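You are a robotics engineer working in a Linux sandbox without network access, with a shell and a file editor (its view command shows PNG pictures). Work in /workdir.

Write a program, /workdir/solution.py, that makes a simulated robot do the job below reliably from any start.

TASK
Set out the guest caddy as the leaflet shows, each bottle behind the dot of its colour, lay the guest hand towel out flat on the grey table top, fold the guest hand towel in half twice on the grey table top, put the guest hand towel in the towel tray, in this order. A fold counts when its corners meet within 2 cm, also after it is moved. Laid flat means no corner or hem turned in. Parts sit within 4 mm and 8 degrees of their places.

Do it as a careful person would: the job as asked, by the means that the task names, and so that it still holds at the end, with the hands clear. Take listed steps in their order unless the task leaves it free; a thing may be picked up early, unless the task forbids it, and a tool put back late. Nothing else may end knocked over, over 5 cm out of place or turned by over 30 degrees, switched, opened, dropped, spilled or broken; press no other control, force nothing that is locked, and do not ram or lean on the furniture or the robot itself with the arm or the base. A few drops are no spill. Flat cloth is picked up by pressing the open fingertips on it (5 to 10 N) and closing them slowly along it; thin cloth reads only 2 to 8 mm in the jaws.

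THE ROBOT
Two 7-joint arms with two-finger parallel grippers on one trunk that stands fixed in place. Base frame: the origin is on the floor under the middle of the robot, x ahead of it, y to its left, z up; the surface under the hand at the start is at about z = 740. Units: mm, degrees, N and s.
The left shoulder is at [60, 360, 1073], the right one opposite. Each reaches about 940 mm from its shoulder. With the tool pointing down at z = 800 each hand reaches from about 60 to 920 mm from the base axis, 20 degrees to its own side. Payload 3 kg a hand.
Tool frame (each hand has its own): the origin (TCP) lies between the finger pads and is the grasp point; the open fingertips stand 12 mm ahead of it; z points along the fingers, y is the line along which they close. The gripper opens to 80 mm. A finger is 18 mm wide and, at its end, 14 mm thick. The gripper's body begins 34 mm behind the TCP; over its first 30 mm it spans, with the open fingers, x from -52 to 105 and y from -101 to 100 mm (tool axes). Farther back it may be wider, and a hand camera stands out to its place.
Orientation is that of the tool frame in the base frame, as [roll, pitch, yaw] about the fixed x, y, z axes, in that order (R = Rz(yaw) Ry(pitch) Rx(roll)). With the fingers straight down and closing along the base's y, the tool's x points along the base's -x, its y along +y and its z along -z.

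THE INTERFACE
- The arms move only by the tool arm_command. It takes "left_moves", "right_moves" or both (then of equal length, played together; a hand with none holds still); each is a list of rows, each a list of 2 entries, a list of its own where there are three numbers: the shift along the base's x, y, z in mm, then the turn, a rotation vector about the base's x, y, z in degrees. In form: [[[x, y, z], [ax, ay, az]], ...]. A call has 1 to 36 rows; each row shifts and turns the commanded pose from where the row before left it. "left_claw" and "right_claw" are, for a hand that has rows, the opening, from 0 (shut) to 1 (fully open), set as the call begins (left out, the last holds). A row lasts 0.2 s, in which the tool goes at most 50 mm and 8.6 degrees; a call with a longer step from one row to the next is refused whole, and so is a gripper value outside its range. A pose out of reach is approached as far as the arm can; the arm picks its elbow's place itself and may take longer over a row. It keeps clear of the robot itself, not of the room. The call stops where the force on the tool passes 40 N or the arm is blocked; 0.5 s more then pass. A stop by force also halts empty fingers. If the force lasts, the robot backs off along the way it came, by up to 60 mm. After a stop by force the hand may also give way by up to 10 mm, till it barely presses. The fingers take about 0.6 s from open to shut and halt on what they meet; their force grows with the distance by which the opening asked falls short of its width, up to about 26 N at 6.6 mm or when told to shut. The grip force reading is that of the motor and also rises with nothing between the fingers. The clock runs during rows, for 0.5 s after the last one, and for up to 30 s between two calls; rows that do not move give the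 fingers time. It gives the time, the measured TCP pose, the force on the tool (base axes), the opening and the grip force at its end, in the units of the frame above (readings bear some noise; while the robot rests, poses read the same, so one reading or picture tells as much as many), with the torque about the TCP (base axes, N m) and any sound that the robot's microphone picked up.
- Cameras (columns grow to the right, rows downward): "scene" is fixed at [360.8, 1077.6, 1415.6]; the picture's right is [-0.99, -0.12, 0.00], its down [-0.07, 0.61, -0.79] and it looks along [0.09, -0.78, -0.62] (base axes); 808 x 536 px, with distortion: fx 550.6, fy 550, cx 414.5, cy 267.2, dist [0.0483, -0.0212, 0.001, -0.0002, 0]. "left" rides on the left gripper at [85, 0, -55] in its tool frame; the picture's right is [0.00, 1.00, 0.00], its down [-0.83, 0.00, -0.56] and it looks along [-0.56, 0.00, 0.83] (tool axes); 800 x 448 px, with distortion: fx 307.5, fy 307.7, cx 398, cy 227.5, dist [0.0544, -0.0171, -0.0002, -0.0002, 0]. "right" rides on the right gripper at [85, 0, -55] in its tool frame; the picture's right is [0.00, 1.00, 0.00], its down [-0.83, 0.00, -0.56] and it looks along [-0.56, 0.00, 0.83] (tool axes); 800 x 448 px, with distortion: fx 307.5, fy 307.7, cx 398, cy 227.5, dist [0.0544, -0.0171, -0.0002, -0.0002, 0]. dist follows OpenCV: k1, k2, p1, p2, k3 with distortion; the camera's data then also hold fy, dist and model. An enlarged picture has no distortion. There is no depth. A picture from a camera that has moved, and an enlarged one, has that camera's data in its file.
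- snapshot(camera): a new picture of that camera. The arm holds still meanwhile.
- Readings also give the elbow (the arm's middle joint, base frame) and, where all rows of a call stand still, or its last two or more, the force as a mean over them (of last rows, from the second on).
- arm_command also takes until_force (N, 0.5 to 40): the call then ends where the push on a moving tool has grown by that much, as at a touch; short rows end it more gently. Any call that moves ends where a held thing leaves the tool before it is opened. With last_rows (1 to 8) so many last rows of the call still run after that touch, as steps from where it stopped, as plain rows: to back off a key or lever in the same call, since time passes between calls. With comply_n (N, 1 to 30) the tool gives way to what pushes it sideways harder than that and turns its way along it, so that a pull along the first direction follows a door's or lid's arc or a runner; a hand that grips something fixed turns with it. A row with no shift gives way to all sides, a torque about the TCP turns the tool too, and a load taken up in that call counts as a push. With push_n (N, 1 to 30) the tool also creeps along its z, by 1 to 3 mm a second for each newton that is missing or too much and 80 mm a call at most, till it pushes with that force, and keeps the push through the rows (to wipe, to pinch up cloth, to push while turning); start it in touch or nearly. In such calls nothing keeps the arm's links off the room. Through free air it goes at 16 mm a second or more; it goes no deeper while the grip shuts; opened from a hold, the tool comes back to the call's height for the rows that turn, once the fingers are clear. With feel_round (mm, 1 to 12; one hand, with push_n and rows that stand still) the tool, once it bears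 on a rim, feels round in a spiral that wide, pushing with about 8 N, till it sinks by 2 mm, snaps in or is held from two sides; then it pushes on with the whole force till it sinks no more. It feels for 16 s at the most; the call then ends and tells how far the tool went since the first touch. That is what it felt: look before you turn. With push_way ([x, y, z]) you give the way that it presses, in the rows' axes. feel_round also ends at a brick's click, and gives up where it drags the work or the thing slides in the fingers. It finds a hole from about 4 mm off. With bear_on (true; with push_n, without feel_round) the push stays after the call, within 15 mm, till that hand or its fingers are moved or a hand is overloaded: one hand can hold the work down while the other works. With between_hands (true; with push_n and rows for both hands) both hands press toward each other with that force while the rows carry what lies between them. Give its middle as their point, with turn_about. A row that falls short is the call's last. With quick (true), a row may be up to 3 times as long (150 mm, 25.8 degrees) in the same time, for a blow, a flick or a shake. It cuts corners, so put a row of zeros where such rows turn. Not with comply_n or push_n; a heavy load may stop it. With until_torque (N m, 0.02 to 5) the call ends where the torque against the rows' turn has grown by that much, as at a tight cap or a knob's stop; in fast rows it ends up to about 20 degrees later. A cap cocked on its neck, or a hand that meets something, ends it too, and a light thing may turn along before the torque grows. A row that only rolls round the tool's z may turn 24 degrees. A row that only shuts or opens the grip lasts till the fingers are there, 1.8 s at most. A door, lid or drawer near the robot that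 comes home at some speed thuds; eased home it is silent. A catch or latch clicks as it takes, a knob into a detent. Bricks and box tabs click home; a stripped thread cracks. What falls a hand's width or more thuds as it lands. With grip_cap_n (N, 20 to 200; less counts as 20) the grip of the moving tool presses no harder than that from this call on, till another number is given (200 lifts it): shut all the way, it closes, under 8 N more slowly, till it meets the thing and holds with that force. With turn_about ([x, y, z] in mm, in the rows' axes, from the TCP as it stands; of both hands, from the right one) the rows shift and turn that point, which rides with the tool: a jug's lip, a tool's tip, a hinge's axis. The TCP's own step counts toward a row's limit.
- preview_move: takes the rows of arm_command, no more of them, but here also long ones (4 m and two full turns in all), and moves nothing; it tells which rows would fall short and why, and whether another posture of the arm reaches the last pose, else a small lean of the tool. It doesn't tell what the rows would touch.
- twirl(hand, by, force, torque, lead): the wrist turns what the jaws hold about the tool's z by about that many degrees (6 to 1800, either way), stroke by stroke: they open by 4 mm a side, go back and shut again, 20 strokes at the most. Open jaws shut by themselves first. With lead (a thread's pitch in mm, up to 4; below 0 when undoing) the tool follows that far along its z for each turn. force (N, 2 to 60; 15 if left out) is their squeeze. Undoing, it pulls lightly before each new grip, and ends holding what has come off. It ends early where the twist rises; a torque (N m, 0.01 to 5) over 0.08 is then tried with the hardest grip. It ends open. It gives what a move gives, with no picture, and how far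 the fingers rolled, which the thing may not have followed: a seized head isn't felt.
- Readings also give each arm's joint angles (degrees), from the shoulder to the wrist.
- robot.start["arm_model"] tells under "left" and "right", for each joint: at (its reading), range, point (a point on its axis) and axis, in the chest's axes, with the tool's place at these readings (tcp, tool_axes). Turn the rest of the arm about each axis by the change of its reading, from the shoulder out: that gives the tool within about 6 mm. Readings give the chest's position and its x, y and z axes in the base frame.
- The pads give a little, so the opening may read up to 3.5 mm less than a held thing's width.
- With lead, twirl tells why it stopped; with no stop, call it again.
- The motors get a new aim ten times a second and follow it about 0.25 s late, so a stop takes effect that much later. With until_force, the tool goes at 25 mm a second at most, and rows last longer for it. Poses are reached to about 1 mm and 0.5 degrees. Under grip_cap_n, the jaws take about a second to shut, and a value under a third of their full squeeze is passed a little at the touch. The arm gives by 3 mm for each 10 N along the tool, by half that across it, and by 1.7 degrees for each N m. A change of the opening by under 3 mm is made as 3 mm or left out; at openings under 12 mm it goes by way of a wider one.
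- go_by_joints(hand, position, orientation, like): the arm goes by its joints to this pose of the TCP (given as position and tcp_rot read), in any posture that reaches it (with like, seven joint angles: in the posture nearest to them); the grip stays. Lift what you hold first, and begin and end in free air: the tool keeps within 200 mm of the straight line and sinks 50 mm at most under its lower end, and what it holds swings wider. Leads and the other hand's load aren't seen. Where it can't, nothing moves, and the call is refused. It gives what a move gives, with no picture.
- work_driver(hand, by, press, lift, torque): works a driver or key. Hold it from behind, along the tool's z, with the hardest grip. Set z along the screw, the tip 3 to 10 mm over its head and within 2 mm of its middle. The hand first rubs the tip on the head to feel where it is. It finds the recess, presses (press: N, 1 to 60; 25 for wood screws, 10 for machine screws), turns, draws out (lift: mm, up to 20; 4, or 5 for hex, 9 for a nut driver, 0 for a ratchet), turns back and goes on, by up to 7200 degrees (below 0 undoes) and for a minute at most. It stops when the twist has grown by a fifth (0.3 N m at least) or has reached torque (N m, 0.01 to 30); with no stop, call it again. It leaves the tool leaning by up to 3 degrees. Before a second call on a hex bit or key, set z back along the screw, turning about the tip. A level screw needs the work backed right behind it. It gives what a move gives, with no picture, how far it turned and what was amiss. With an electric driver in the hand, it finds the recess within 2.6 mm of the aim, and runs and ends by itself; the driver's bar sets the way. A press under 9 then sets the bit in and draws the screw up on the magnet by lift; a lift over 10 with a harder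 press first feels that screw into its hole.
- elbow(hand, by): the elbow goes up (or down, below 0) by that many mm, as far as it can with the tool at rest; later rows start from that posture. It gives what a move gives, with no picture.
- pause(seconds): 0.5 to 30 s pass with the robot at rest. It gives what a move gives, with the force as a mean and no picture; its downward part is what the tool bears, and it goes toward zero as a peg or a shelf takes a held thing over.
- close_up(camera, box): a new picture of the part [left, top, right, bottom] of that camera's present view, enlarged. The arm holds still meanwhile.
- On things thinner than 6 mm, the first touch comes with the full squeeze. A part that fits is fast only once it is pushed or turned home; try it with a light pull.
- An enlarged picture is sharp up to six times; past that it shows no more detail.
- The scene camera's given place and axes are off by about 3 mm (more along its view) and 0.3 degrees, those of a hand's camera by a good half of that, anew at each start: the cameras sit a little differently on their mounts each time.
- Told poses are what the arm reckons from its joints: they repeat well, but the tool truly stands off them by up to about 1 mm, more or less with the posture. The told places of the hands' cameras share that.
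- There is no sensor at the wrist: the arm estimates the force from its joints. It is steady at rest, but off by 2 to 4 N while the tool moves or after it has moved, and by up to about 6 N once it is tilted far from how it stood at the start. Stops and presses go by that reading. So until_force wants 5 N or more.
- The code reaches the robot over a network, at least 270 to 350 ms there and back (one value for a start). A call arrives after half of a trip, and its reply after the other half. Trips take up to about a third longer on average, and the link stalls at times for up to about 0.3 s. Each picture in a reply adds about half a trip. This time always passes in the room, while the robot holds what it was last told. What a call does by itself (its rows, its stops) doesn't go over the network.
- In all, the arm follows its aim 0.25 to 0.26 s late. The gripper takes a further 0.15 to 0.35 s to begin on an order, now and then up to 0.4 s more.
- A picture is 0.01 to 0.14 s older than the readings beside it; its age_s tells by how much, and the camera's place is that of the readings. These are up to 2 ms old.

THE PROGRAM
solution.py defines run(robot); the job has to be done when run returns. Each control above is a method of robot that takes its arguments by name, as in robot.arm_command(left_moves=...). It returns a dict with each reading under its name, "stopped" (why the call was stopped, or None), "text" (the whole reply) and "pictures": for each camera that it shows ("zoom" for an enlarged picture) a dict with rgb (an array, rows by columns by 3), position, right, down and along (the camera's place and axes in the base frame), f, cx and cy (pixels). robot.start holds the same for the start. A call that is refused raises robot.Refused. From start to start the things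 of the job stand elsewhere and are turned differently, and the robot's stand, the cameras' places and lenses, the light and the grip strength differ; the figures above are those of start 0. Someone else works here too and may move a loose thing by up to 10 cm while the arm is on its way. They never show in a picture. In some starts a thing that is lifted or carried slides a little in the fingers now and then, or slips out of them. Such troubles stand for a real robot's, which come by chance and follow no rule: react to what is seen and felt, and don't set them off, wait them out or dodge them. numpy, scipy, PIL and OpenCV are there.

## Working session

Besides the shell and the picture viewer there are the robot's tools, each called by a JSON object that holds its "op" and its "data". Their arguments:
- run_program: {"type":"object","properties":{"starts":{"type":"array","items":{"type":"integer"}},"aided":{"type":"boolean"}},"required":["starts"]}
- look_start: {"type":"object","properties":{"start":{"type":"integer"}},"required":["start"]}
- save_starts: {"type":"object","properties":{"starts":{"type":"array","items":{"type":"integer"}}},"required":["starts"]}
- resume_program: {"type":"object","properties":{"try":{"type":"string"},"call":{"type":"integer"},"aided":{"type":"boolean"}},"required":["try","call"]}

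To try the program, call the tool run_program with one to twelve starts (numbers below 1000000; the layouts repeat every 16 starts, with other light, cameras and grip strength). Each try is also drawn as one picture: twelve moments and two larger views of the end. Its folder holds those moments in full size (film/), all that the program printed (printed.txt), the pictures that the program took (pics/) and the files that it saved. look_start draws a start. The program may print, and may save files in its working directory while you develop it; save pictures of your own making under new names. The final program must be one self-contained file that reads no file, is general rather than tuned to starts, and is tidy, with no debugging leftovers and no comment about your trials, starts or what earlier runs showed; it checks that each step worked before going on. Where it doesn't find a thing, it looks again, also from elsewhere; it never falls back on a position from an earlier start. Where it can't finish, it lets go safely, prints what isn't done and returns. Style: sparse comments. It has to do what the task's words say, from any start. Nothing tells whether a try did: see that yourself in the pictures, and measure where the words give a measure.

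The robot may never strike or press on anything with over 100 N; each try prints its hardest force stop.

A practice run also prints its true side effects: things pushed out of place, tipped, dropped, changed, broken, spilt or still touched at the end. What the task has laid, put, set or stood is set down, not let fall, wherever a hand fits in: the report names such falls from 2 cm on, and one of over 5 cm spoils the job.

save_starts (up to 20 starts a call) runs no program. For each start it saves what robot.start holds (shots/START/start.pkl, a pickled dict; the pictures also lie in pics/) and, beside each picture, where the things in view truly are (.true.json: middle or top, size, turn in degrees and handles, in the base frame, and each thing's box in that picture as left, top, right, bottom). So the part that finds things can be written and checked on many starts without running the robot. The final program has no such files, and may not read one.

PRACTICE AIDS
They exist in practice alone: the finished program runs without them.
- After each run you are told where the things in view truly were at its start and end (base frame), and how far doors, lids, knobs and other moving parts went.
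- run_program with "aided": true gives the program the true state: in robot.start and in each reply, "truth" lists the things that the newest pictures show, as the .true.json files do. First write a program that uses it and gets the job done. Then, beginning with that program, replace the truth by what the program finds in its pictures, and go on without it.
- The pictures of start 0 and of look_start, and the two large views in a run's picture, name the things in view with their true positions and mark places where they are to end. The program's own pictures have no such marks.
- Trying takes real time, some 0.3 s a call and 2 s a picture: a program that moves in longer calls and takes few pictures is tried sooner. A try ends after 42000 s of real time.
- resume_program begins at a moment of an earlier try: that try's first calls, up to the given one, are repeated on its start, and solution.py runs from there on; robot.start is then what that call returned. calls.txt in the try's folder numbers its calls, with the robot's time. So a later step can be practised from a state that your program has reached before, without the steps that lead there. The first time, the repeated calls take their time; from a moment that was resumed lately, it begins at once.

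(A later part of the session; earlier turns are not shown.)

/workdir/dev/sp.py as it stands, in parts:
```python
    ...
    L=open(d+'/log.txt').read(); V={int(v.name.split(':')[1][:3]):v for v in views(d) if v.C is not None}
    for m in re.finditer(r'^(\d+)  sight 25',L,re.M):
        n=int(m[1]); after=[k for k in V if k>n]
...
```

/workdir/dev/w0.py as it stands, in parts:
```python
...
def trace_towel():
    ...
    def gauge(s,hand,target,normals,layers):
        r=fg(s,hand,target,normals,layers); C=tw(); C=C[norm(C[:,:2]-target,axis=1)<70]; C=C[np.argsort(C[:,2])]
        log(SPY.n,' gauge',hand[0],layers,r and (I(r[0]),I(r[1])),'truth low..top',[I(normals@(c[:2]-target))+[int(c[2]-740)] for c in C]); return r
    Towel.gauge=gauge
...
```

```bash
cd /workdir; for s in 128 130 131 132 133 135 136 138 139 141 142; do echo "== $s $(grep choose_site runs/031_start$s/log.txt | head -1 | cut -d' ' -f7-)"; grep -B9 ERR1 runs/031_start$s/log.txt | grep -E "pinch|sight 25|gauge|ERR1" | sed 's/, /,/g; s/truth low..top//; s/\.0\b//g; s/pinch -> True.*L1.1//; s/  */ /g' | cut -c1-120 | awk '{$1="";printf "%s", $0; if ($0 ~ /ERR1/) print ""; else printf " |"}' | sed 's/gauge//g; s/sight 25//'; done
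```

```text
== 128 [370.8 239.3] [570.8 239.3] 1 edge 287 cpu4
 667.5 d34 gap[4.7,4.7] [([4.2,1.8],3),([3.8,1.6],2)] pitch[0,0] at[[380,372],[364,116]] |  [[2,-2],[-2,0]] jaw [[[13,-1,12]],[[15,1,12]]] [4.7,4.7] |  l 2 ([-4,12],[2,11]) [[-2,-2,3],[-3,10,13]] |  r 2 ([7,-17],[10,0]) [[0,-2,3],[10,-18,16]] | 683.5 ERR1 1 [-1,13,10] [10,15,13] 17.7
== 130 [374.2 -11.1] [574.2 -11.1] 1 edge 338 cpu5
 575.6 d34 gap[4.4,4.4] [([4.2,2.1],6),([4.1,1.7],5)] pitch[0,6] at[[362,107],[386,-147]] |  [[2,-2],[0,-1]] jaw [[[13,1,0]],[[8,1,-9]]] [4.4,4.4] |  l 2 ([3,2],[5,3]) [[4,-5,3],[5,3,6]] |  r 2 ([-6,-11],[-3,2]) [[-3,2,3],[-4,-13,9]] | 592.1 ERR1 1 [1,8,3] [0,15,6] 17
 975.6 d34 gap[4.4,4.4] [([4.4,2],6),([3.7,1.5],2)] pitch[0,0] at[[391,122],[392,-136]] |  [[0,-3],[-1,-2]] jaw [[[13,-1,12]],[[10,0,-3]]] [4.4,4.4] |  l 2 ([-67,12],[3,0]) [[3,-3,10],[-55,8,20]] |  r 2 ([-26,-24],[-2,-2]) [[-4,-3,9],[-64,-27,31]] | 992.5 ERR1 0 [-58,14,10] [-58,28,22] 67
== 131 [405.2 217.7] [605.2 177.7] 1 edge 289 cpu4
 627.1 d34 gap[4.7,4.7] [([3.8,1.2],4),([4.4,1.7],5)] pitch[0,0] at[[416,347],[418,86]] |  [[0,-1],[-1,-1]] jaw [[[11,0,-4]],[[22,12,3]]] [3.2,4.3] |  l 2 ([-2,3],[4,3]) [[3,-4,3],[0,0,10]] |  r 2 ([-5,-7],[-3,4]) [[-9,4,3],[-5,-6,16]] | 643.6 ERR1 1 [-3,4,7] [4,10,13] 16
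== 132 [422.9  13.7] [622.9  13.7] 1 edge 387 cpu4
 681.8 d34 gap[3.9,4.5] [([4,1.7],5),([5,2.6],5)] pitch[0,6] at[[408,137],[428,-116]] |  [[2,-1],[-1,-1]] jaw [[[12,-1,9]],[[12,1,3]]] [3.6,4.2] |  l 2 ([-2,14],[-1,13]) [[0,-2,3],[-2,13,15]] |  r 2 ([17,-21],[1,2]) [[-3,0,3],[17,-22,7]] | 699.4 ERR1 0 [-1,15,12] [21,21,4] 27
 784.9 d34 gap[3.1,4.5] [([4.2,1.8],1),([5.1,2.5],4)] pitch[0,6] at[[428,150],[414,-105]] |  [[2,-3],[-2,0]] jaw [[[15,0,-7]],[[11,1,-2]]] [3.1,4.5] |  l 2 ([-1,10],[-1,11]) [[0,-1,3],[2,11,11]] |  r 2 ([23,-25],[1,-1]) [[1,-4,3],[21,-25,8]] | 802 ERR1 0 [3,12,8] [22,20,5] 34.1
 887.1 d34 gap[3.1,4.5] [([3.7,1.1],4),([4.4,2.1],4)] pitch[0,0] at[[426,149],[411,-108]] |  [[2,-2],[-2,0]] jaw [[[11,-1,8]],[[8,0,-3]]] [3.1,4.5] |  l 2 ([-14,13],[1,9]) [[2,-1,3],[-13,9,15]] |  r 2 None [[-4,-2,3],[17,-49,4]] | 904.1 ERR1 0 [-14,11,12] [25,45,1] inf
== 133 [ 424.2 -228.6] [ 624.2 -228.6] -1 edge 388 cpu3
 720.1 d34 gap[4.2,3.1] [([3.9,1.5],6),([4.1,1.6],3)] pitch[0,0] at[[432,-97],[432,-361]] |  [[-2,0],[2,2]] jaw [[[14,0,-8]],[[9,1,-2]]] [3.4,3.1] |  l 2 ([-3,-12],[-1,1]) [[-4,0,6],[-2,-11,10]] |  r 2 ([-13,3],[2,3]) [[-1,-2,3],[-14,3,9]] | 737 ERR1 1 [-13,7,6] [3,11,4] 16.3
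== 135 [356.2 100.2] [556.2 100.2] 1 edge 336 cpu6
 468.2 d34 gap[4,4.6] [([4.1,1.8],3),([4.3,2.1],6)] pitch[0,0] at[[367,226],[373,-31]] |  [[3,-3],[-2,0]] jaw [[[15,-1,6]],[[15,1,10]]] [3.3,4.6] |  l 2 ([-51,2],[9,-3]) [[7,-8,3],[-37,4,35]] |  r 2 ([-42,-26],[1,1]) [[0,0,3],[-61,-18,19]] | 484.7 ERR1 0 [-43,16,32] [-59,24,16] 49.7
 635.8 d34 gap[3.6,3] [([4.8,2.6],5),([5.3,2.9],4)] pitch[-6,12] at[[357,225],[358,-33]] |  [[1,-1],[0,0]] jaw [[[10,0,-3]],[[16,0,10]]] [3.3,3] |  l 2 ([-4,7],[4,9]) [[4,-4,3],[-1,5,7]] |  r 2 ([20,-34],[-4,2]) [[-6,0,3],[22,-35,5]] | 652.9 ERR1 0 [-6,9,4] [28,35,2] 39
 916.3 d34 gap[3.3,4.3] [([3.6,1],7),([4,1.7],6)] pitch[0,0] at[[362,233],[356,-27]] |  [[1,-2],[-1,1]] jaw [[[15,0,-2]],[[10,0,-11]]] [3,3.3] |  l 2 ([-7,7],[1,7]) [[-1,-5,3],[-5,5,8]] |  r 2 ([4,-11],[6,4]) [[1,4,3],[6,-12,9]] | 933.7 ERR1 1 [-4,10,5] [6,15,6] 15.6
== 136 [348.7   4.8] [548.7   4.8] 1 edge 337 cpu4
 813.5 d34 gap[4.8,4.8] [([3.9,1.6],6),([4.4,2],4)] pitch[0,0] at[[340,131],[348,-124]] |  [[2,0],[0,1]] jaw [[[18,-1,11]],[[12,1,15]]] [4.6,4.6] |  l 2 ([-3,7],[2,7]) [[-1,-2,3],[-1,7,12]] |  r 2 ([13,-20],[9,0]) [[0,-2,3],[16,-23,18]] | 831.2 ERR1 0 [1,9,9] [17,20,15] 23.6
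== 138 [420.8   0. ] [620.8   0. ] 1 edge 386 cpu4
 428.4 d34 gap[4.5,3.9] [([4,1.8],3),([4.2,1.7],4)] pitch[0,0] at[[427,126],[420,-130]] |  [[1,-1],[0,1]] jaw [[[12,-1,13]],[[3,-2,-16]]] [4.5,3.9] |  l 2 ([-3,15],[2,14]) [[1,-4,3],[-1,12,11]] |  r 2 ([20,-20],[10,0]) [[1,0,3],[22,-24,4]] | 445 ERR1 0 [-2,16,8] [22,24,1] 28.5
 531.4 d34 gap[3.6,4.2] [([4.3,1.9],3),([4.6,2.3],2)] pitch[0,6] at[[428,136],[408,-122]] |  [[2,0],[0,1]] jaw [[[10,0,4]],[[6,0,-4]]] [3.6,4.2] |  l 2 ([-4,14],[1,14]) [[1,-2,3],[-6,12,7]] |  r 2 ([9,-24],[6,-1]) [[-1,0,3],[10,-24,3]] | 548 ERR1 0 [-6,15,4] [12,23,0] 24.8
== 139 [373.2 -51.8] [573.2 -51.8] 1 edge 337 cpu6
 509.8 d34 gap[4.7,4.8] [([4.3,1.9],4),([4.3,2.1],4)] pitch[0,0] at[[385,78],[385,-181]] |  [[1,-2],[-1,0]] jaw [[[14,-1,13]],[[18,1,11]]] [4.7,4.7] |  l 2 ([-1,11],[2,11]) [[-1,-3,3],[-1,9,11]] |  r 2 ([16,-20],[8,0]) [[-1,-3,3],[21,-23,14]] | 526.9 ERR1 0 [1,12,8] [23,19,11] 25.6
 672 d34 gap[5.2,5] [([3.7,1.5],6),([3.7,1.3],7)] pitch[0,0] at[[372,86],[367,-176]] |  [[1,-2],[-2,0]] jaw [[[12,-1,-6]],[[16,1,12]]] [3.4,4.8] |  l 2 ([-2,9],[1,10]) [[0,-4,3],[-3,6,8]] |  r 2 ([-1,-16],[1,2]) [[-7,0,3],[2,-15,12]] | 691.2 ERR1 1 [-2,10,5] [10,15,9] 14.1
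== 141 [213.4  34.9] [453.4  74.9] 1 edge 186 cpu5
 757.4 d34 gap[4,4.3] [([5.5,3.3],2),([4.8,2.4],4)] pitch[-12,6] at[[225,156],[217,-101]] |  [[3,-3],[-3,0]] jaw [[[13,0,-2]],[[12,0,2]]] [2.9,4.3] |  l 2 ([-5,8],[0,8]) [[-3,-2,3],[-6,6,8]] |  r 2 ([17,-15],[17,2]) [[3,-2,3],[19,-21,8]] | 774 ERR1 0 [-2,8,5] [18,17,5] 25.5
== 142 [370.6 229.8] [570.6 189.8] 1 edge 239 cpu3
 693.8 d34 gap[3.7,4.1] [([4,1.6],3),([3.7,1.5],6)] pitch[0,0] at[[385,365],[388,100]] |  [[1,-1],[-1,-1]] jaw [[[11,-1,-4]],[[6,0,-11]]] [3.1,4.1] |  l 2 ([-4,9],[0,10]) [[-2,-2,3],[-4,6,12]] |  r 2 ([1,-14],[1,1]) [[-10,-1,3],[-2,-13,8]] | 710.4 ERR1 1 [-1,8,9] [9,12,5] 12.6
```

```bash
cd /workdir; wc -l src/*.py; cat src/g_towel.py
```

```text
   305 src/a_base.py
   315 src/b_sight.py
   171 src/c_things.py
   146 src/d_bench.py
   403 src/e_caddy.py
   128 src/f_outline.py
   709 src/g_towel.py
    28 src/h_main.py
  2205 total


# ---------------------------------------------------------------- holding cloth

# The inner finger pins the cloth so deep from its edge. The outer one pushes the edge up against it, and by its height
# over the table takes that many of the layers. What ends up in the jaws falls flat again when they open.
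Pinch = namedtuple("Pinch", "layers taken depth gap inner outer from_side in_jaws")
SINGLE = Pinch(1, 1, 34, 41, 3.6, 1.0, 18, 35)
DOUBLE = Pinch(2, 2, 56, 62, 7.2, 0.3, 15, 49)
PACKET = Pinch(4, 4, 66, 73, 14.4, -0.5, 0, 49)
TOP_LAYER = Pinch(2, 1, 48, 55, 9.0, 8.7, 28, 40)
TOP_CORNER = Pinch(4, 1, 44, 50, 18.4, 19.6, 20, 40)
ARM_GIVE = 1.8
AHEAD = vec(1, 0)


def together(*steps):
    return {hand: [step[hand] for step in steps] for hand in steps[0]}


def raised(poses, z):
    return {hand: moved(pose, z=z) for hand, pose in poses.items()}


def tips_of(pose):
    return carry(frame_of(pose), (0, 0, FINGERTIP))


def wrist_gap(poses):
    wrists, tips = (np.subtract(*[carry(frame_of(pose), (0, 0, z)) for pose in poses.values()]) for z in (-207, 0))
    return min(norm(wrists) - 30 * abs(tips[0]) / norm(tips), norm(tips) + 110)


def elbow_room(poses):
    """0 where two hands have room beside each other, infinite where they would meet."""
    gap = wrist_gap(poses) if len(poses) > 1 else math.inf
    return max(0, 256 - gap) if gap > 205 else math.inf


def eased(poses, line=None):
    """The same fingertips, with the hands leaning as far as their reach needs: along the line, if one is given."""
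    choices = []
    for hand, pose in poses.items():
        tips, best = tips_of(pose), []
        sideways = left_of(way(pose[3]))
        for toward in (sideways, way(azimuth(hand, tips))) if line is None else (line,):
            options = [(angle, tips_at(tips[:2], tips[2], pose[3], pose[4:] + angle * toward)) for angle in range(-68, 69, 4)]
            best.append(min(((min(strain(hand, p), 100 + abs(stretch(hand, p) - 450)) + 0.35 * abs(angle)
                              + 20 * max(0, TABLE + 12 - p[2] - (PALM @ axes(p)[2]).min()), p)
                             for angle, p in options), key=cost_of))
        choices.append(best)
    options = [(sum(cost for cost, _ in choice), dict(zip(poses, (pose for _, pose in choice))))
               for choice in itertools.product(*choices)]
    return min(options, key=lambda option: option[0] + min(elbow_room(option[1]), 200))[1]


def cost_of(option):
    return option[0]


def deeper(pinch, misses):
    more = min(4 * misses, 8, 80 - pinch.gap)
    return pinch._replace(depth=pinch.depth + more, gap=pinch.gap + more, in_jaws=pinch.in_jaws + 0.7 * more)


def facing(corners):
    """For each hand, the way along the hem toward the other."""
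    return {hand: unit(corners[OTHER[hand]] - corners[hand]) for hand in corners}


def across(corners, toward):
    normal = left_of(facing(corners)["left"])
    return normal * np.sign(normal @ toward)


def midway(corners):
    return np.mean(list(corners.values()), 0)


def on_hem(hand, spot, along, inward, z, pitch=0.0, roll=0.0):
    """Fingers astride a line along the hem, with the camera outward."""
    return tips_at(spot, z, easy_yaw(hand, spot, heading(along)), pitch * along + roll * inward)


def slope_of(pinch):
    return (pinch.inner - pinch.outer) / (pinch.gap + 14)


def pinching(hand, corner, along, inward, pinch, pitch):
    spot = corner + pinch.from_side * along + (pinch.depth - pinch.gap / 2) * inward
    z = TABLE + 0.3 + pinch.inner - slope_of(pinch) * pinch.gap / 2 + 0.157 * abs(pitch)
    return on_hem(hand, spot, along, inward, z, pitch, math.degrees(slope_of(pinch)))


def inward_of(pose):
    closing = left_of(way(pose[3]))
    return closing * np.sign(closing @ pose[4:])


def respaced(corners, span):
    """Corners so far apart; of two that lie one behind the other, the far one stays."""
    along, excess = facing(corners), norm(np.subtract(*corners.values())) - span
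    return {hand: corner + along[hand] * excess * (1 + along[hand][0]) / 2 for hand, corner in corners.items()}


def abreast(hands, half, middle, z, onward=AHEAD):
    """Poses that hold a hem so high, square to the way onward."""
    return eased({hand: tips_at(middle + half * SIDE[hand] * left_of(onward), TABLE + z, heading(onward) - 90 * SIDE[hand])
                  for hand in hands})


def swing(start, goal):
    """Steps from one hold to another in which the hands turn round their middle, and rise early."""
    ends = [{hand: tips_of(pose) for hand, pose in poses.items()} for poses in (start, goal)]
    steps = []
    for share in (0.25, 0.5, 0.75):
        step, middle = {}, np.average([midway(end) for end in ends], 0, (1 - share, share))
        for hand in start:
            first, last = (end[hand][:2] - midway(end)[:2] for end in ends)
            angle = heading(last) + (1 - share) * wrap(heading(first) - heading(last))
            xy = middle[:2] + np.interp(share, (0, 1), (norm(first), norm(last))) * way(angle)
            z = np.interp(math.sqrt(share), (0, 1), [end[hand][2] for end in ends])
            step[hand] = tips_at(xy, z, np.interp(share, (0, 1), (start[hand][3], goal[hand][3])))
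        steps.append(eased(step))
    return steps + [goal]


def trailing(hands, half, origin, onward, length, spare=0):
    """Steps from where the towel hangs free to where its held hem lies at the origin, and the rest onward from it.
    The free end lands nearer by the spare length, which piles up under the hands."""
    path = np.array([(length + 44, length + 14)] * 5 + [(length + 4, length - 16), (0.815 * length, 0.85 * length),
                                                         (0.45 * length, 0.44 * length), (60, 48), (SINGLE.in_jaws, 10)])
    if spare:
        path = np.maximum(path - (spare, 0), (75, 45))
    return [abreast(hands, half, origin + far * onward, z, onward) for far, z in path]


def clear_of(blocks, poses):
    """The same poses, raised as far as the hands need."""
    return next((higher for higher in (raised(poses, z) for z in range(0, 160, 12))
                 if all(crowding(pose, 30, blocks) < math.inf for pose in higher.values())), raised(poses, 160))


def level_quad(near, depth):
    return near + np.array([(depth, -0.5), (depth, 0.5), (0, 0.5), (0, -0.5)]) * (1, WIDTH)


# ---------------------------------------------------------------- the towel

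Stroke = namedtuple("Stroke", "cost starts targets pitches picks drops")
FOLDED_LENGTH, FOLDED_WIDTH = 207.0, 153.0
SHAPES = ((LENGTH, WIDTH, 16), (FOLDED_LENGTH, WIDTH, 24), (FOLDED_LENGTH, FOLDED_WIDTH, 36))
TRAY_FLOOR, TRAY_ROOM = TABLE + 6, vec(138, 103)
# In the second fold the upper layer takes the shorter way round, so the first one sets it aside by half the gain.
GAIN, SET_ASIDE, MEET, TUG = 21.0, 10.0, 20.0, 0.9


class Towel:
    def __init__(self, bench):
        self.bench, self.arms, self.eyes = bench, bench.arms, bench.eyes
        self.where = bench.caddy[:2, 3] + (-70, 380)
        self.near = self.far = self.sideways = None
        self.misses = self.slides = self.peels = self.idle = self.redone = 0
        self.hint, self.shunned = ([], 0), []
        self.hem_end, self.packet = 0.0, False
        self.set_aside, self.lowest, self.apart = SET_ASIDE, None, [math.inf] * 3

    # ---- seeing

    def look(self, layers=1):
        """The whole outline, from above."""
        best = None
        for distance, shift in ((560, 0), (560, 0), (620, 0), (620, 250), (620, -250)):
            view = self.bench.look_at(self.where + (-15, shift), distance - 50 * layers)
            self.bench.spot_tray([view])
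            outline = Outline(view, layers)
            if outline.area:
                best, self.where = outline, outline.middle
                if outline.seen.mean() > (0.995 if distance < 600 else 0.9):
                    break
        if best is None:
            raise GiveUp("the towel isn't found")
        return best

    def sight(self, corners, outward, layers, within):
        """Each hand's camera finds its corner anew; None if one doesn't."""
        along, found = facing(corners), {}
        for hand, corner in corners.items():
            outline = Outline(self.eyes.look(hand), layers)
            found[hand] = outline.square_corner(corner, heading(outward - along[hand]), within)
        return None if any(corner is None for corner in found.values()) else found

    # ---- planning

    def stroke(self, starts, targets, pinch, blocks):
        """The best lean of each hand along the hem for taking these corners to those."""
        onward, rated = unit(midway(targets) - midway(starts)), {}
        for hand in HANDS:
            along, ahead, rated[hand] = facing(starts)[hand], facing(targets)[hand], []
            for pitch in range(-30, 31, 6):
                poses = [pinching(hand, starts[hand], along, across(starts, onward), pinch, pitch),
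                         on_hem(hand, targets[hand] + pinch.from_side * ahead - pinch.in_jaws * onward, ahead, onward,
                                TABLE + 6 + 12 * pinch.taken, pitch)]
                cost = sum(strain(hand, pose) for pose in poses) + 0.3 * abs(pitch) + 0.4 * max(0, 24 * along[0] - pitch) * (along[0] > 0.7)
                if cost < math.inf:
                    rated[hand].append((cost + sum(crowding(moved(pose, z=2), pinch.gap, blocks) for pose in poses), pitch, *poses))
        options = [Stroke(math.inf, starts, targets, None, None, None)]
        for pair in itertools.product(*rated.values()):
            costs, pitches, picks, drops = (dict(zip(HANDS, values)) for values in zip(*pair))
            options.append(Stroke(sum(costs.values()) + elbow_room(picks), starts, targets, pitches, picks, drops))
        return min(options, key=cost_of)

    def first_strokes(self, quad, far, blocks):
        targets = {hand: far + (0, WIDTH / 2 * SIDE[hand]) for hand in HANDS}
        return [self.stroke({"left": quad[2], "right": quad[3]}, targets, SINGLE, blocks)]

    def second_strokes(self, quad, sideways, blocks):
        order = (0, 1) if sideways > 0 else (1, 0)
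        return sorted((self.stroke(*({far: quad[a], OTHER[far]: quad[3 - a]} for a in order), DOUBLE, blocks)
                       for far in HANDS), key=cost_of)

    def choose_site(self):
        """Where the near hem is to lie when the towel is spread, where the far one when it is folded,
        and toward which side the second fold goes."""
        blocks, edge, rated = self.bench.blocks(), self.bench.edge, []
        area = lattice((0, LENGTH), (-WIDTH / 2, WIDTH / 2), step=12)
        area = area[np.abs((area - (LENGTH / 2, 0)) / (LENGTH, WIDTH)).max(1) > 0.49]
        for near in lattice((edge + 12, edge + 132), self.bench.caddy[1, 3] + (270, 550), step=8):
            clear = np.array([block.beside(area + near).min() for block in blocks])
            folded = min(norm(near + (9, 135 * SIDE[hand]) - SHOULDER[hand][:2]) for hand in HANDS)
            far = max(norm(near + (LENGTH, 135 * SIDE[hand]) - SHOULDER[hand][:2]) for hand in HANDS)
            rated.append((np.sum((40 - clear).clip(0) ** 2) / 16 + max(0, edge + 34 - near[0]) ** 2 / 8
                          + max(0, 325 - folded) ** 2 / 25 + max(0, far - 790) ** 2 / 400
                          + sum(4 * max(0, 24 - norm(near - old)) for old in self.shunned), near))
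        for _, self.near in sorted(rated, key=cost_of)[:40]:
            if self.first_strokes(level_quad(self.near, LENGTH), self.near + (280, 0), blocks)[0].cost < math.inf:
                break
        rated = []
        for shift in lattice((200, 320), (-40, 40), step=40):
            far = self.near + shift
            clear = min(block.beside(area * (0.6, 1) + far - (FOLDED_LENGTH + 20, 0)).min() for block in blocks)
            cost = (self.first_strokes(level_quad(self.near, LENGTH), far, blocks)[0].cost + max(0, 45 - clear) ** 2 / 12
                    + 0.3 * abs(shift[1]) + 0.03 * abs(far[0] - 580))
            half = level_quad(far - (FOLDED_LENGTH, 0), FOLDED_LENGTH)
            rated += [(cost + self.second_strokes(half, sideways, blocks)[0].cost - 4 * sideways, far, sideways)
                      for sideways in (1, -1)]
        _, self.far, self.sideways = min(rated, key=cost_of)
        self.shunned.append(self.near)

    def grips(self, hand, corner, sense, pinch, blocks):
        """(cost, pose) for the ways to pinch the hem that leaves a corner anticlockwise (1) or clockwise (-1)."""
        hem, found = heading(corner.inward) - sense * corner.angle / 2, []
        side = pinch.from_side + np.clip(pinch.depth / math.tan(math.radians(min(corner.angle, 90))), 0, 16)
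        for skew, pitch in itertools.product((0, -14, 16, -26, 32), range(-36, 37, 6)):
            if pitch == -36 and found and min(map(cost_of, found)) < 15 + abs(skew):
                break
            along = way(hem - sense * skew)
            at = corner.at + (side - 0.5 * skew) * way(hem) - pinch.from_side * along
            pose = pinching(hand, at, along, sense * left_of(along), pinch, pitch)
            cost = strain(hand, pose) + 0.3 * abs(pitch) + abs(skew) if tips_of(pose)[0] > self.bench.edge + 8 else math.inf
            if cost < math.inf and (crowded := crowding(moved(pose, z=2), pinch.gap, blocks)) < 15:
                found.append((cost + crowded, pose))
        return found

    def hem_grips(self, first, second, pinch):
        """Poses of both hands for pinching the ends of a hem, the best first, then some with more room between them."""
        blocks, found = self.bench.blocks(), []
        for hand in HANDS:
            turning = wrap(heading((first.at - second.at) * SIDE[hand]) - 90)
            if abs(turning) > 135:
                continue
            untwisted = ([grip for grip in self.grips(h, *end, pinch, blocks) if abs(grip[1][3] + 90 * SIDE[h] - turning) < 120]
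                         for h, end in ((hand, (first, 1)), (OTHER[hand], (second, -1))))
            options = [(a + b + elbow_room({hand: p, OTHER[hand]: q}) + abs(turning) / 4, {hand: p, OTHER[hand]: q})
                       for (a, p), (b, q) in itertools.product(*untwisted)]
            while options:
                found.append(min(options, key=cost_of))
                options = [option for option in options if wrist_gap(option[1]) > wrist_gap(found[-1][1]) + 35]
        return [poses for cost, poses in sorted(found, key=cost_of)[:5] if cost < 170]

    def crosswise_site(self):
        """Where to lay a long hem so that both hands can then take the short one on the right."""
        for shift in sorted(lattice((20, 100), (50, 130), step=40), key=norm):
            near = self.near + shift
            ends = [Corner(near + (x, -190), way(inward), 90.0, 0.0, 0) for x, inward in ((0, 45), (WIDTH, 135))]
< truncated lines 296-457 >
...ine.middle - nearest) + (0, 1))
        self.drag(outline, nearest + 95 * unit(outline.middle - nearest), 130 * away)

    def spread(self, outline):
        """One round toward a flat towel: it is laid by the likeliest hem."""
        (spots, weight), self.hint = self.hint, ([], 0)

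        def doubt(hem):
            return hem[0] + weight * all(any(norm(end.at - spot) < 75 for spot in spots) for end in hem[1:])

        pinch, hems = deeper(SINGLE, self.misses), sorted(outline.hems(), key=doubt)[:8]
        if outline.is_rectangle(*SHAPES[1]) and self.peels < 2:
            pinch, hems = TOP_LAYER._replace(outer=TOP_LAYER.outer + 1 + 2 * self.peels), [(0, *outline.end_corners(self.hem_end))]
            self.peels += 1
        elif self.packet or any(outline.is_rectangle(*SHAPES[1], ahead) for ahead in (0, 90)):
            hems = []
        if self.misses > 3 or self.misses and outline.points[:, 0].min() < self.bench.edge:
            hems = []
        for hem in hems:
            ends, second_best = hem[1:], doubt(hem) > doubt(hems[0]) + 0.7
            if second_best and outline.area < 0.7 and self.slides < 2:
                self.slides += 1
                if self.draw_in(outline, *hems[0][1:]):
                    return
            poses = next(filter(self.hover, self.hem_grips(*ends, pinch)), None)
            if poses:
                self.slides, self.hint = 0, ([end.at for end in ends], 2 * self.misses - 1)
                if not self.pinch(poses, pinch):
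                    return
                doubled = max(map(self.arms.gap, HANDS)) > 4.85 + 0.7 * pinch.layers
                if doubled and pinch.layers > 1:
                    return self.release(HANDS, pinch.gap)
                self.hint, self.peels = ([], 0), self.peels * doubled
                return self.lay(poses, doubled)
        self.misses = self.slides = self.peels = 0
        self.shake_out(outline)

    # ---- folding

    def take_hem(self, stroke, pinch):
        """Looks at two corners again from above them, and pinches them; gives the distance between them."""
        inward = across(stroke.starts, midway(stroke.targets) - midway(stroke.starts))
        corners = self.sight(stroke.starts, -inward, pinch.layers, 30)
        if not corners:
            return None
        poses = {hand: pinching(hand, corners[hand], facing(corners)[hand], inward, pinch, stroke.pitches[hand]) for hand in HANDS}
        if not self.pinch(poses, pinch):
            return None
        if min(map(self.arms.gap, HANDS)) < 2.4 * pinch.taken:
            self.misses += 1
            return self.release(HANDS, pinch.gap)
        return norm(np.subtract(*corners.values()))

    def turn_over(self, strokes, pinch, length, aim):
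        """Carries a hem over the towel's middle; in the first fold the whole towel is drawn along to the far end of the site.
        It aims by the corners that it sees at the targets. Gives the stroke as it was done, if it was."""
        pinch = deeper(pinch, self.misses)
        stroke = next((s for s in strokes if s.cost < math.inf and self.hover(s.picks, s.drops)), None)
        span = stroke and self.take_hem(stroke, pinch)
        self.idle = 0 if span else self.idle + 1
        if not span:
            return None
        targets = stroke.targets
        onward = across(targets, midway(targets) - midway(stroke.starts))
        flap, low = length / 2 - pinch.in_jaws, TABLE + 6 + 12 * pinch.taken

        def over(back, z):
            corners, along = aim(targets, span), facing(targets)
            poses = {hand: on_hem(hand, corners[hand] + pinch.from_side * along[hand] - back * onward, along[hand],
                                  onward, z, stroke.pitches[hand]) for hand in HANDS}
            return eased(poses, onward) if z > low + 30 else poses

        def arc(along, up):
            return over(length / 2 - along * flap, low + up * flap)

        peel = [{hand: moved(pose, 15 * onward, 40) for hand, pose in self.held(HANDS).items()}]
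        peel += [over(back, TABLE + z) for back, z in ((271, 195), (211, 234), (178, 175))] if pinch.layers == 1 else [
            arc(-0.55, 0.65), arc(-0.05, 0.92)]
        for steps, within in ((peel, 70), (None, 25)):
            if not self.carry(*(steps or (arc(0.4, 0.8), arc(0.64, 0.5), arc(0.82, 0.25)))):
                return self.put_down()
            targets = self.sight(targets, onward, pinch.layers, within) or targets
            onward = across(targets, onward)
        if not self.carry(arc(0.95, 0.06), arc(1, 0), arc(1, 0), step=15):
            return self.put_down()
        self.release(HANDS, pinch.gap + 6)
        self.where, self.hem_end, self.peels, self.packet = midway(targets) - length / 4 * onward, 0.0, 0, pinch.layers > 1
        return stroke._replace(targets=targets)

    def gauge(self, hand, target, normals, layers):
        """Along the two normals: how far the top layer's corner, and how far the outermost, lie beyond the target."""
        view = self.eyes.look(hand)
        top = top_corner(view, target, normals, layers)
        outer = Outline(view, layers).square_corner(target, heading(normals.sum(0)), 50)
        return None if top is None or outer is None else (normals @ (top - target), normals @ (outer - target))

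    def good_enough(self, stage, apart):
        """The more often the towel has been begun again, the less is asked of it."""
        self.apart[stage] = apart
        good = apart < MEET + 1.5 * max(0, self.redone - 3)
        self.redone += not good
        return good

    def scatter(self, stroke, lead):
        """How far apart the corners lie that the first fold has brought together, or will lie after the second."""
        targets, along, seen = stroke.targets, facing(stroke.targets), {}
        onward = across(targets, AHEAD)
        self.arms.follow(together(eased({hand: on_hem(hand, targets[hand] + 22 * along[hand] + 55 * onward, along[hand], onward,
                                                      TABLE + 135, stroke.pitches[hand]) for hand in HANDS})), gap=80)
        for hand in HANDS:
            seen[hand] = self.gauge(hand, targets[hand], np.array([onward, -along[hand]]), 2)
            if not seen[hand]:
                return math.inf
        staying, turning = seen[lead][0] + (1.5, 2), seen[OTHER[lead]][0] + (3, 0)
        self.set_aside = staying[1]
        return max(norm(staying), norm(turning) - 2, math.hypot(turning[0] + 3, GAIN - staying[1]))

    def first_fold(self, outline):
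        lead = "left" if self.sideways > 0 else "right"

        def aim(targets, span):
            along, onward = facing(targets)[OTHER[lead]], across(targets, AHEAD)
            slack = max(3, norm(np.subtract(*targets.values())) - span)
            # A thin grip holds less of the hem.
            ahead = {hand: np.interp(self.arms.gap(hand), (3.1, 4.3), (7, 0)) for hand in HANDS}
            return {lead: targets[lead] + (SET_ASIDE - max(0, slack - 7) / 2) * along + (ahead[lead] - 1) * onward,
                    OTHER[lead]: targets[OTHER[lead]] + (SET_ASIDE + min(slack, 3.5 + slack / 2)) * along
                    + (ahead[OTHER[lead]] - 10) * onward}

        stroke = self.turn_over(self.first_strokes(outline.quad(), self.far, self.bench.blocks()), SINGLE, LENGTH, aim)
        return 1 if stroke and self.good_enough(0, self.scatter(stroke, lead)) else 0

    def second_fold(self, outline):
        def aim(targets, span):
            # Carrying the packet will shift its upper half toward the hem end.
            return {hand: corner - (4, 5 * self.sideways) for hand, corner in respaced(targets, span - 2).items()}

        stroke = self.turn_over(self.second_strokes(outline.quad(), self.sideways, self.bench.blocks()), DOUBLE, WIDTH, aim)
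        if not stroke:
            return 1
        self.lowest = max(stroke.targets.values(), key=lambda corner: corner[0]) - (0, self.set_aside * self.sideways)
        return 2 if self.good_enough(1, self.square_up(self.look(4))) else 0

    # ---- the packet

    def in_tray(self, points):
        local = carry(np.linalg.inv(self.bench.tray), at_height(points, TABLE))[..., :2]
        return bool((np.abs(local) < TRAY_ROOM + 4).all())

    def floor(self, xy):
        return TRAY_FLOOR if self.in_tray(xy) else TABLE

    def ways_to_move(self, outline, middle, directions):
        """(cost, way, pinch, steps): the hem end is pinched, lifted till the packet hangs, and trailed down."""
        quad, blocks = outline.quad(self.hem_end), self.bench.blocks(hollow=True)
        along, under = unit(quad[1] - quad[0]), self.floor(outline.middle) - TABLE
        inward, hanging, end = left_of(along), FOLDED_LENGTH - PACKET.in_jaws, FOLDED_LENGTH / 2 - PACKET.in_jaws - 8
        aside = self.sideways * (norm(quad[1] - quad[0]) / 2 - 55)
        spot = quad[:2].mean(0) + aside * along
        for hand, sense, onward in itertools.product(HANDS, (1, -1), directions):
            picks = [moved(pinching(hand, spot, sense * along, inward, PACKET, pitch), z=under) for pitch in range(-18, 19, 6)]
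            cost, pick = min(((strain(hand, pose) + abs(pose[4:] @ along) + crowding(moved(pose, z=3), PACKET.gap, blocks), pose)
                              for pose in picks), key=cost_of)
            yaw = easy_yaw(hand, middle, pick[3] + heading(onward) - heading(-inward) + 4 * self.sideways)
            steps = [eased({hand: moved(pick, (back * hanging + 25) * inward, up * hanging + 35)})
                     for back, up in ((0.03, 0), (0.2, 0.5), (0.4, 1.2))]
            steps += [eased({hand: tips_at(middle + (aside - 14 * self.sideways) * left_of(onward) + (end - back * hanging) * onward,
                                           TRAY_FLOOR + 28 + up * hanging, yaw)}, onward)
                      for back, up in ((1.05, 1.25), (1.03, 0.88), (0.82, 0.65), (0.42, 0.3), (0.18, 0.08), (0, 0))]
            cost += sum(strain(hand, step[hand]) + 0.2 * norm(step[hand][4:]) for step in steps[3:]) / 3 + 0.05 * abs(yaw - pick[3])
            yield cost + norm(steps[-1][hand][4:]), onward, {hand: pick}, steps

    def transfer(self, outline, middle, directions):
        """Moves the packet, to lie there with its hem end toward one of the directions."""
        ways = sorted(self.ways_to_move(outline, middle, directions), key=cost_of)
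        onward, poses, steps = next((w[1:] for w in ways if w[0] < math.inf and self.hover(w[2], *w[3])), (None,) * 3)
        taken = poses and self.pinch(poses, PACKET)
        self.idle = 0 if taken else self.idle + 1
        if not taken:
            return False
        if not (self.carry(*steps[:4]) and self.arms.hold(poses, 3) and self.carry(*steps[4:])):
            return self.put_down()
        self.release(poses, 80)
        self.where, self.hem_end = middle, heading(onward)
        return True

    def inspect(self, outline):
        """Where the packet's top corner lies, the way from there to the outermost, and the normals of its two open sides."""
        quad = outline.quad(self.hem_end)
        corner, onward = quad[int(self.sideways > 0)], unit(quad[0] - quad[3] + quad[1] - quad[2])
        normals = np.array([onward, self.sideways * left_of(onward)])
        rated = []
        for hand, yaw, slant in itertools.product(HANDS, range(0, 360, 30), (0, 12, 24)):
            pose = looking(vec(corner - 5 * normals.sum(0), TABLE + 20), 210, easy_yaw(hand, corner, yaw), slant)
            rated.append((strain(hand, pose) + slant + 0.1 * abs(wrap(yaw - azimuth(hand, corner))), hand, pose))
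        _, hand, pose = min(rated, key=cost_of)
        self.bench.park(OTHER[hand])
        self.arms.travel(hand, pose, self.bench.headroom(), gap=80)
        seen = self.gauge(hand, corner, normals, 4)
        return seen and (corner + seen[0] @ normals, (seen[1] - seen[0]) @ normals, normals)

    def take_corner(self, outline, seen=None, lift=-1.5):
        """Pinches the packet's top corner alone; gives the hand and its pose if it holds."""
        seen = seen or self.inspect(outline)
        if not seen:
            return None
        corner, _, (onward, outward) = seen
        blocks, under, rated = self.bench.blocks(hollow=True), self.floor(corner) - TABLE, []
        pinch = TOP_CORNER._replace(outer=TOP_CORNER.outer + lift)
        for hand, sense, pitch in itertools.product(HANDS, (1, -1), range(-24, 25, 8)):
            pose = pinching(hand, corner + (sense - 1) * pinch.from_side * onward, -sense * onward, -outward, pinch, pitch)
            pose = moved(pose, z=under)
            rated.append((strain(hand, pose) + 0.4 * abs(pitch) + crowding(moved(pose, z=2), pinch.gap, blocks, room=5), {hand: pose}))
        poses = next((poses for cost, poses in sorted(rated, key=cost_of)[:5] if cost < math.inf and self.hover(poses)), None)
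        return poses if poses and self.pinch(poses, pinch) else None

    def square_up(self, outline):
        """How far apart the four corners lie, if need be after a tug at the top one."""
        lift = 0.0
        for tugs in range(4):
            seen = outline.is_rectangle(*SHAPES[2], self.hem_end) and self.inspect(outline)
            apart = norm(seen[1]) - 1 if seen else math.inf
            if apart < min(MEET, MEET - 2 + 2 * tugs) or apart > 2 * MEET or tugs == 3:
                return apart
            poses = self.take_corner(outline, seen, lift)
            lift += 1.5 if poses else -2
            if poses:
                held, shift = self.held(poses), TUG * seen[1]
                self.carry(*[{hand: moved(pose, share * shift, z) for hand, pose in held.items()}
                             for share, z in ((0, 8), (1, 8), (1, 4))], step=4)
                self.release(poses, TOP_CORNER.gap + 6)
            outline = self.look(4)

    def stow(self, outline):
        self.bench.find_tray()
        tray = self.bench.tray[:2]
        if not self.transfer(self.look(4), tray[:, 3], [tray[:, 0], -tray[:, 0]]):
            return 2
        outline = self.look(4)
        if not self.in_tray(outline.points):
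            return 2
        return 3 if self.good_enough(2, self.square_up(outline)) else 0

    def advance(self, folds):
        """Takes the next step with a towel that should have so many folds; gives how many it has then, 3 once it is stowed."""
        outline = self.look(2 ** folds)
        if self.idle > 3:
            self.idle = 0
            self.choose_site()
        elif outline.is_rectangle(*SHAPES[folds], self.hem_end * (folds == 2)):
            return (self.first_fold, self.second_fold, self.stow)[folds](outline)
        self.spread(outline)
        return 0

    def put_away(self):
        """True if the corners met at each stage."""
        self.choose_site()
        folds = 0
        for _ in range(60):
            folds = self.advance(folds)
            if folds == 3:
                return max(self.apart) < MEET
        raise GiveUp("the towel doesn't come out neatly folded")
```

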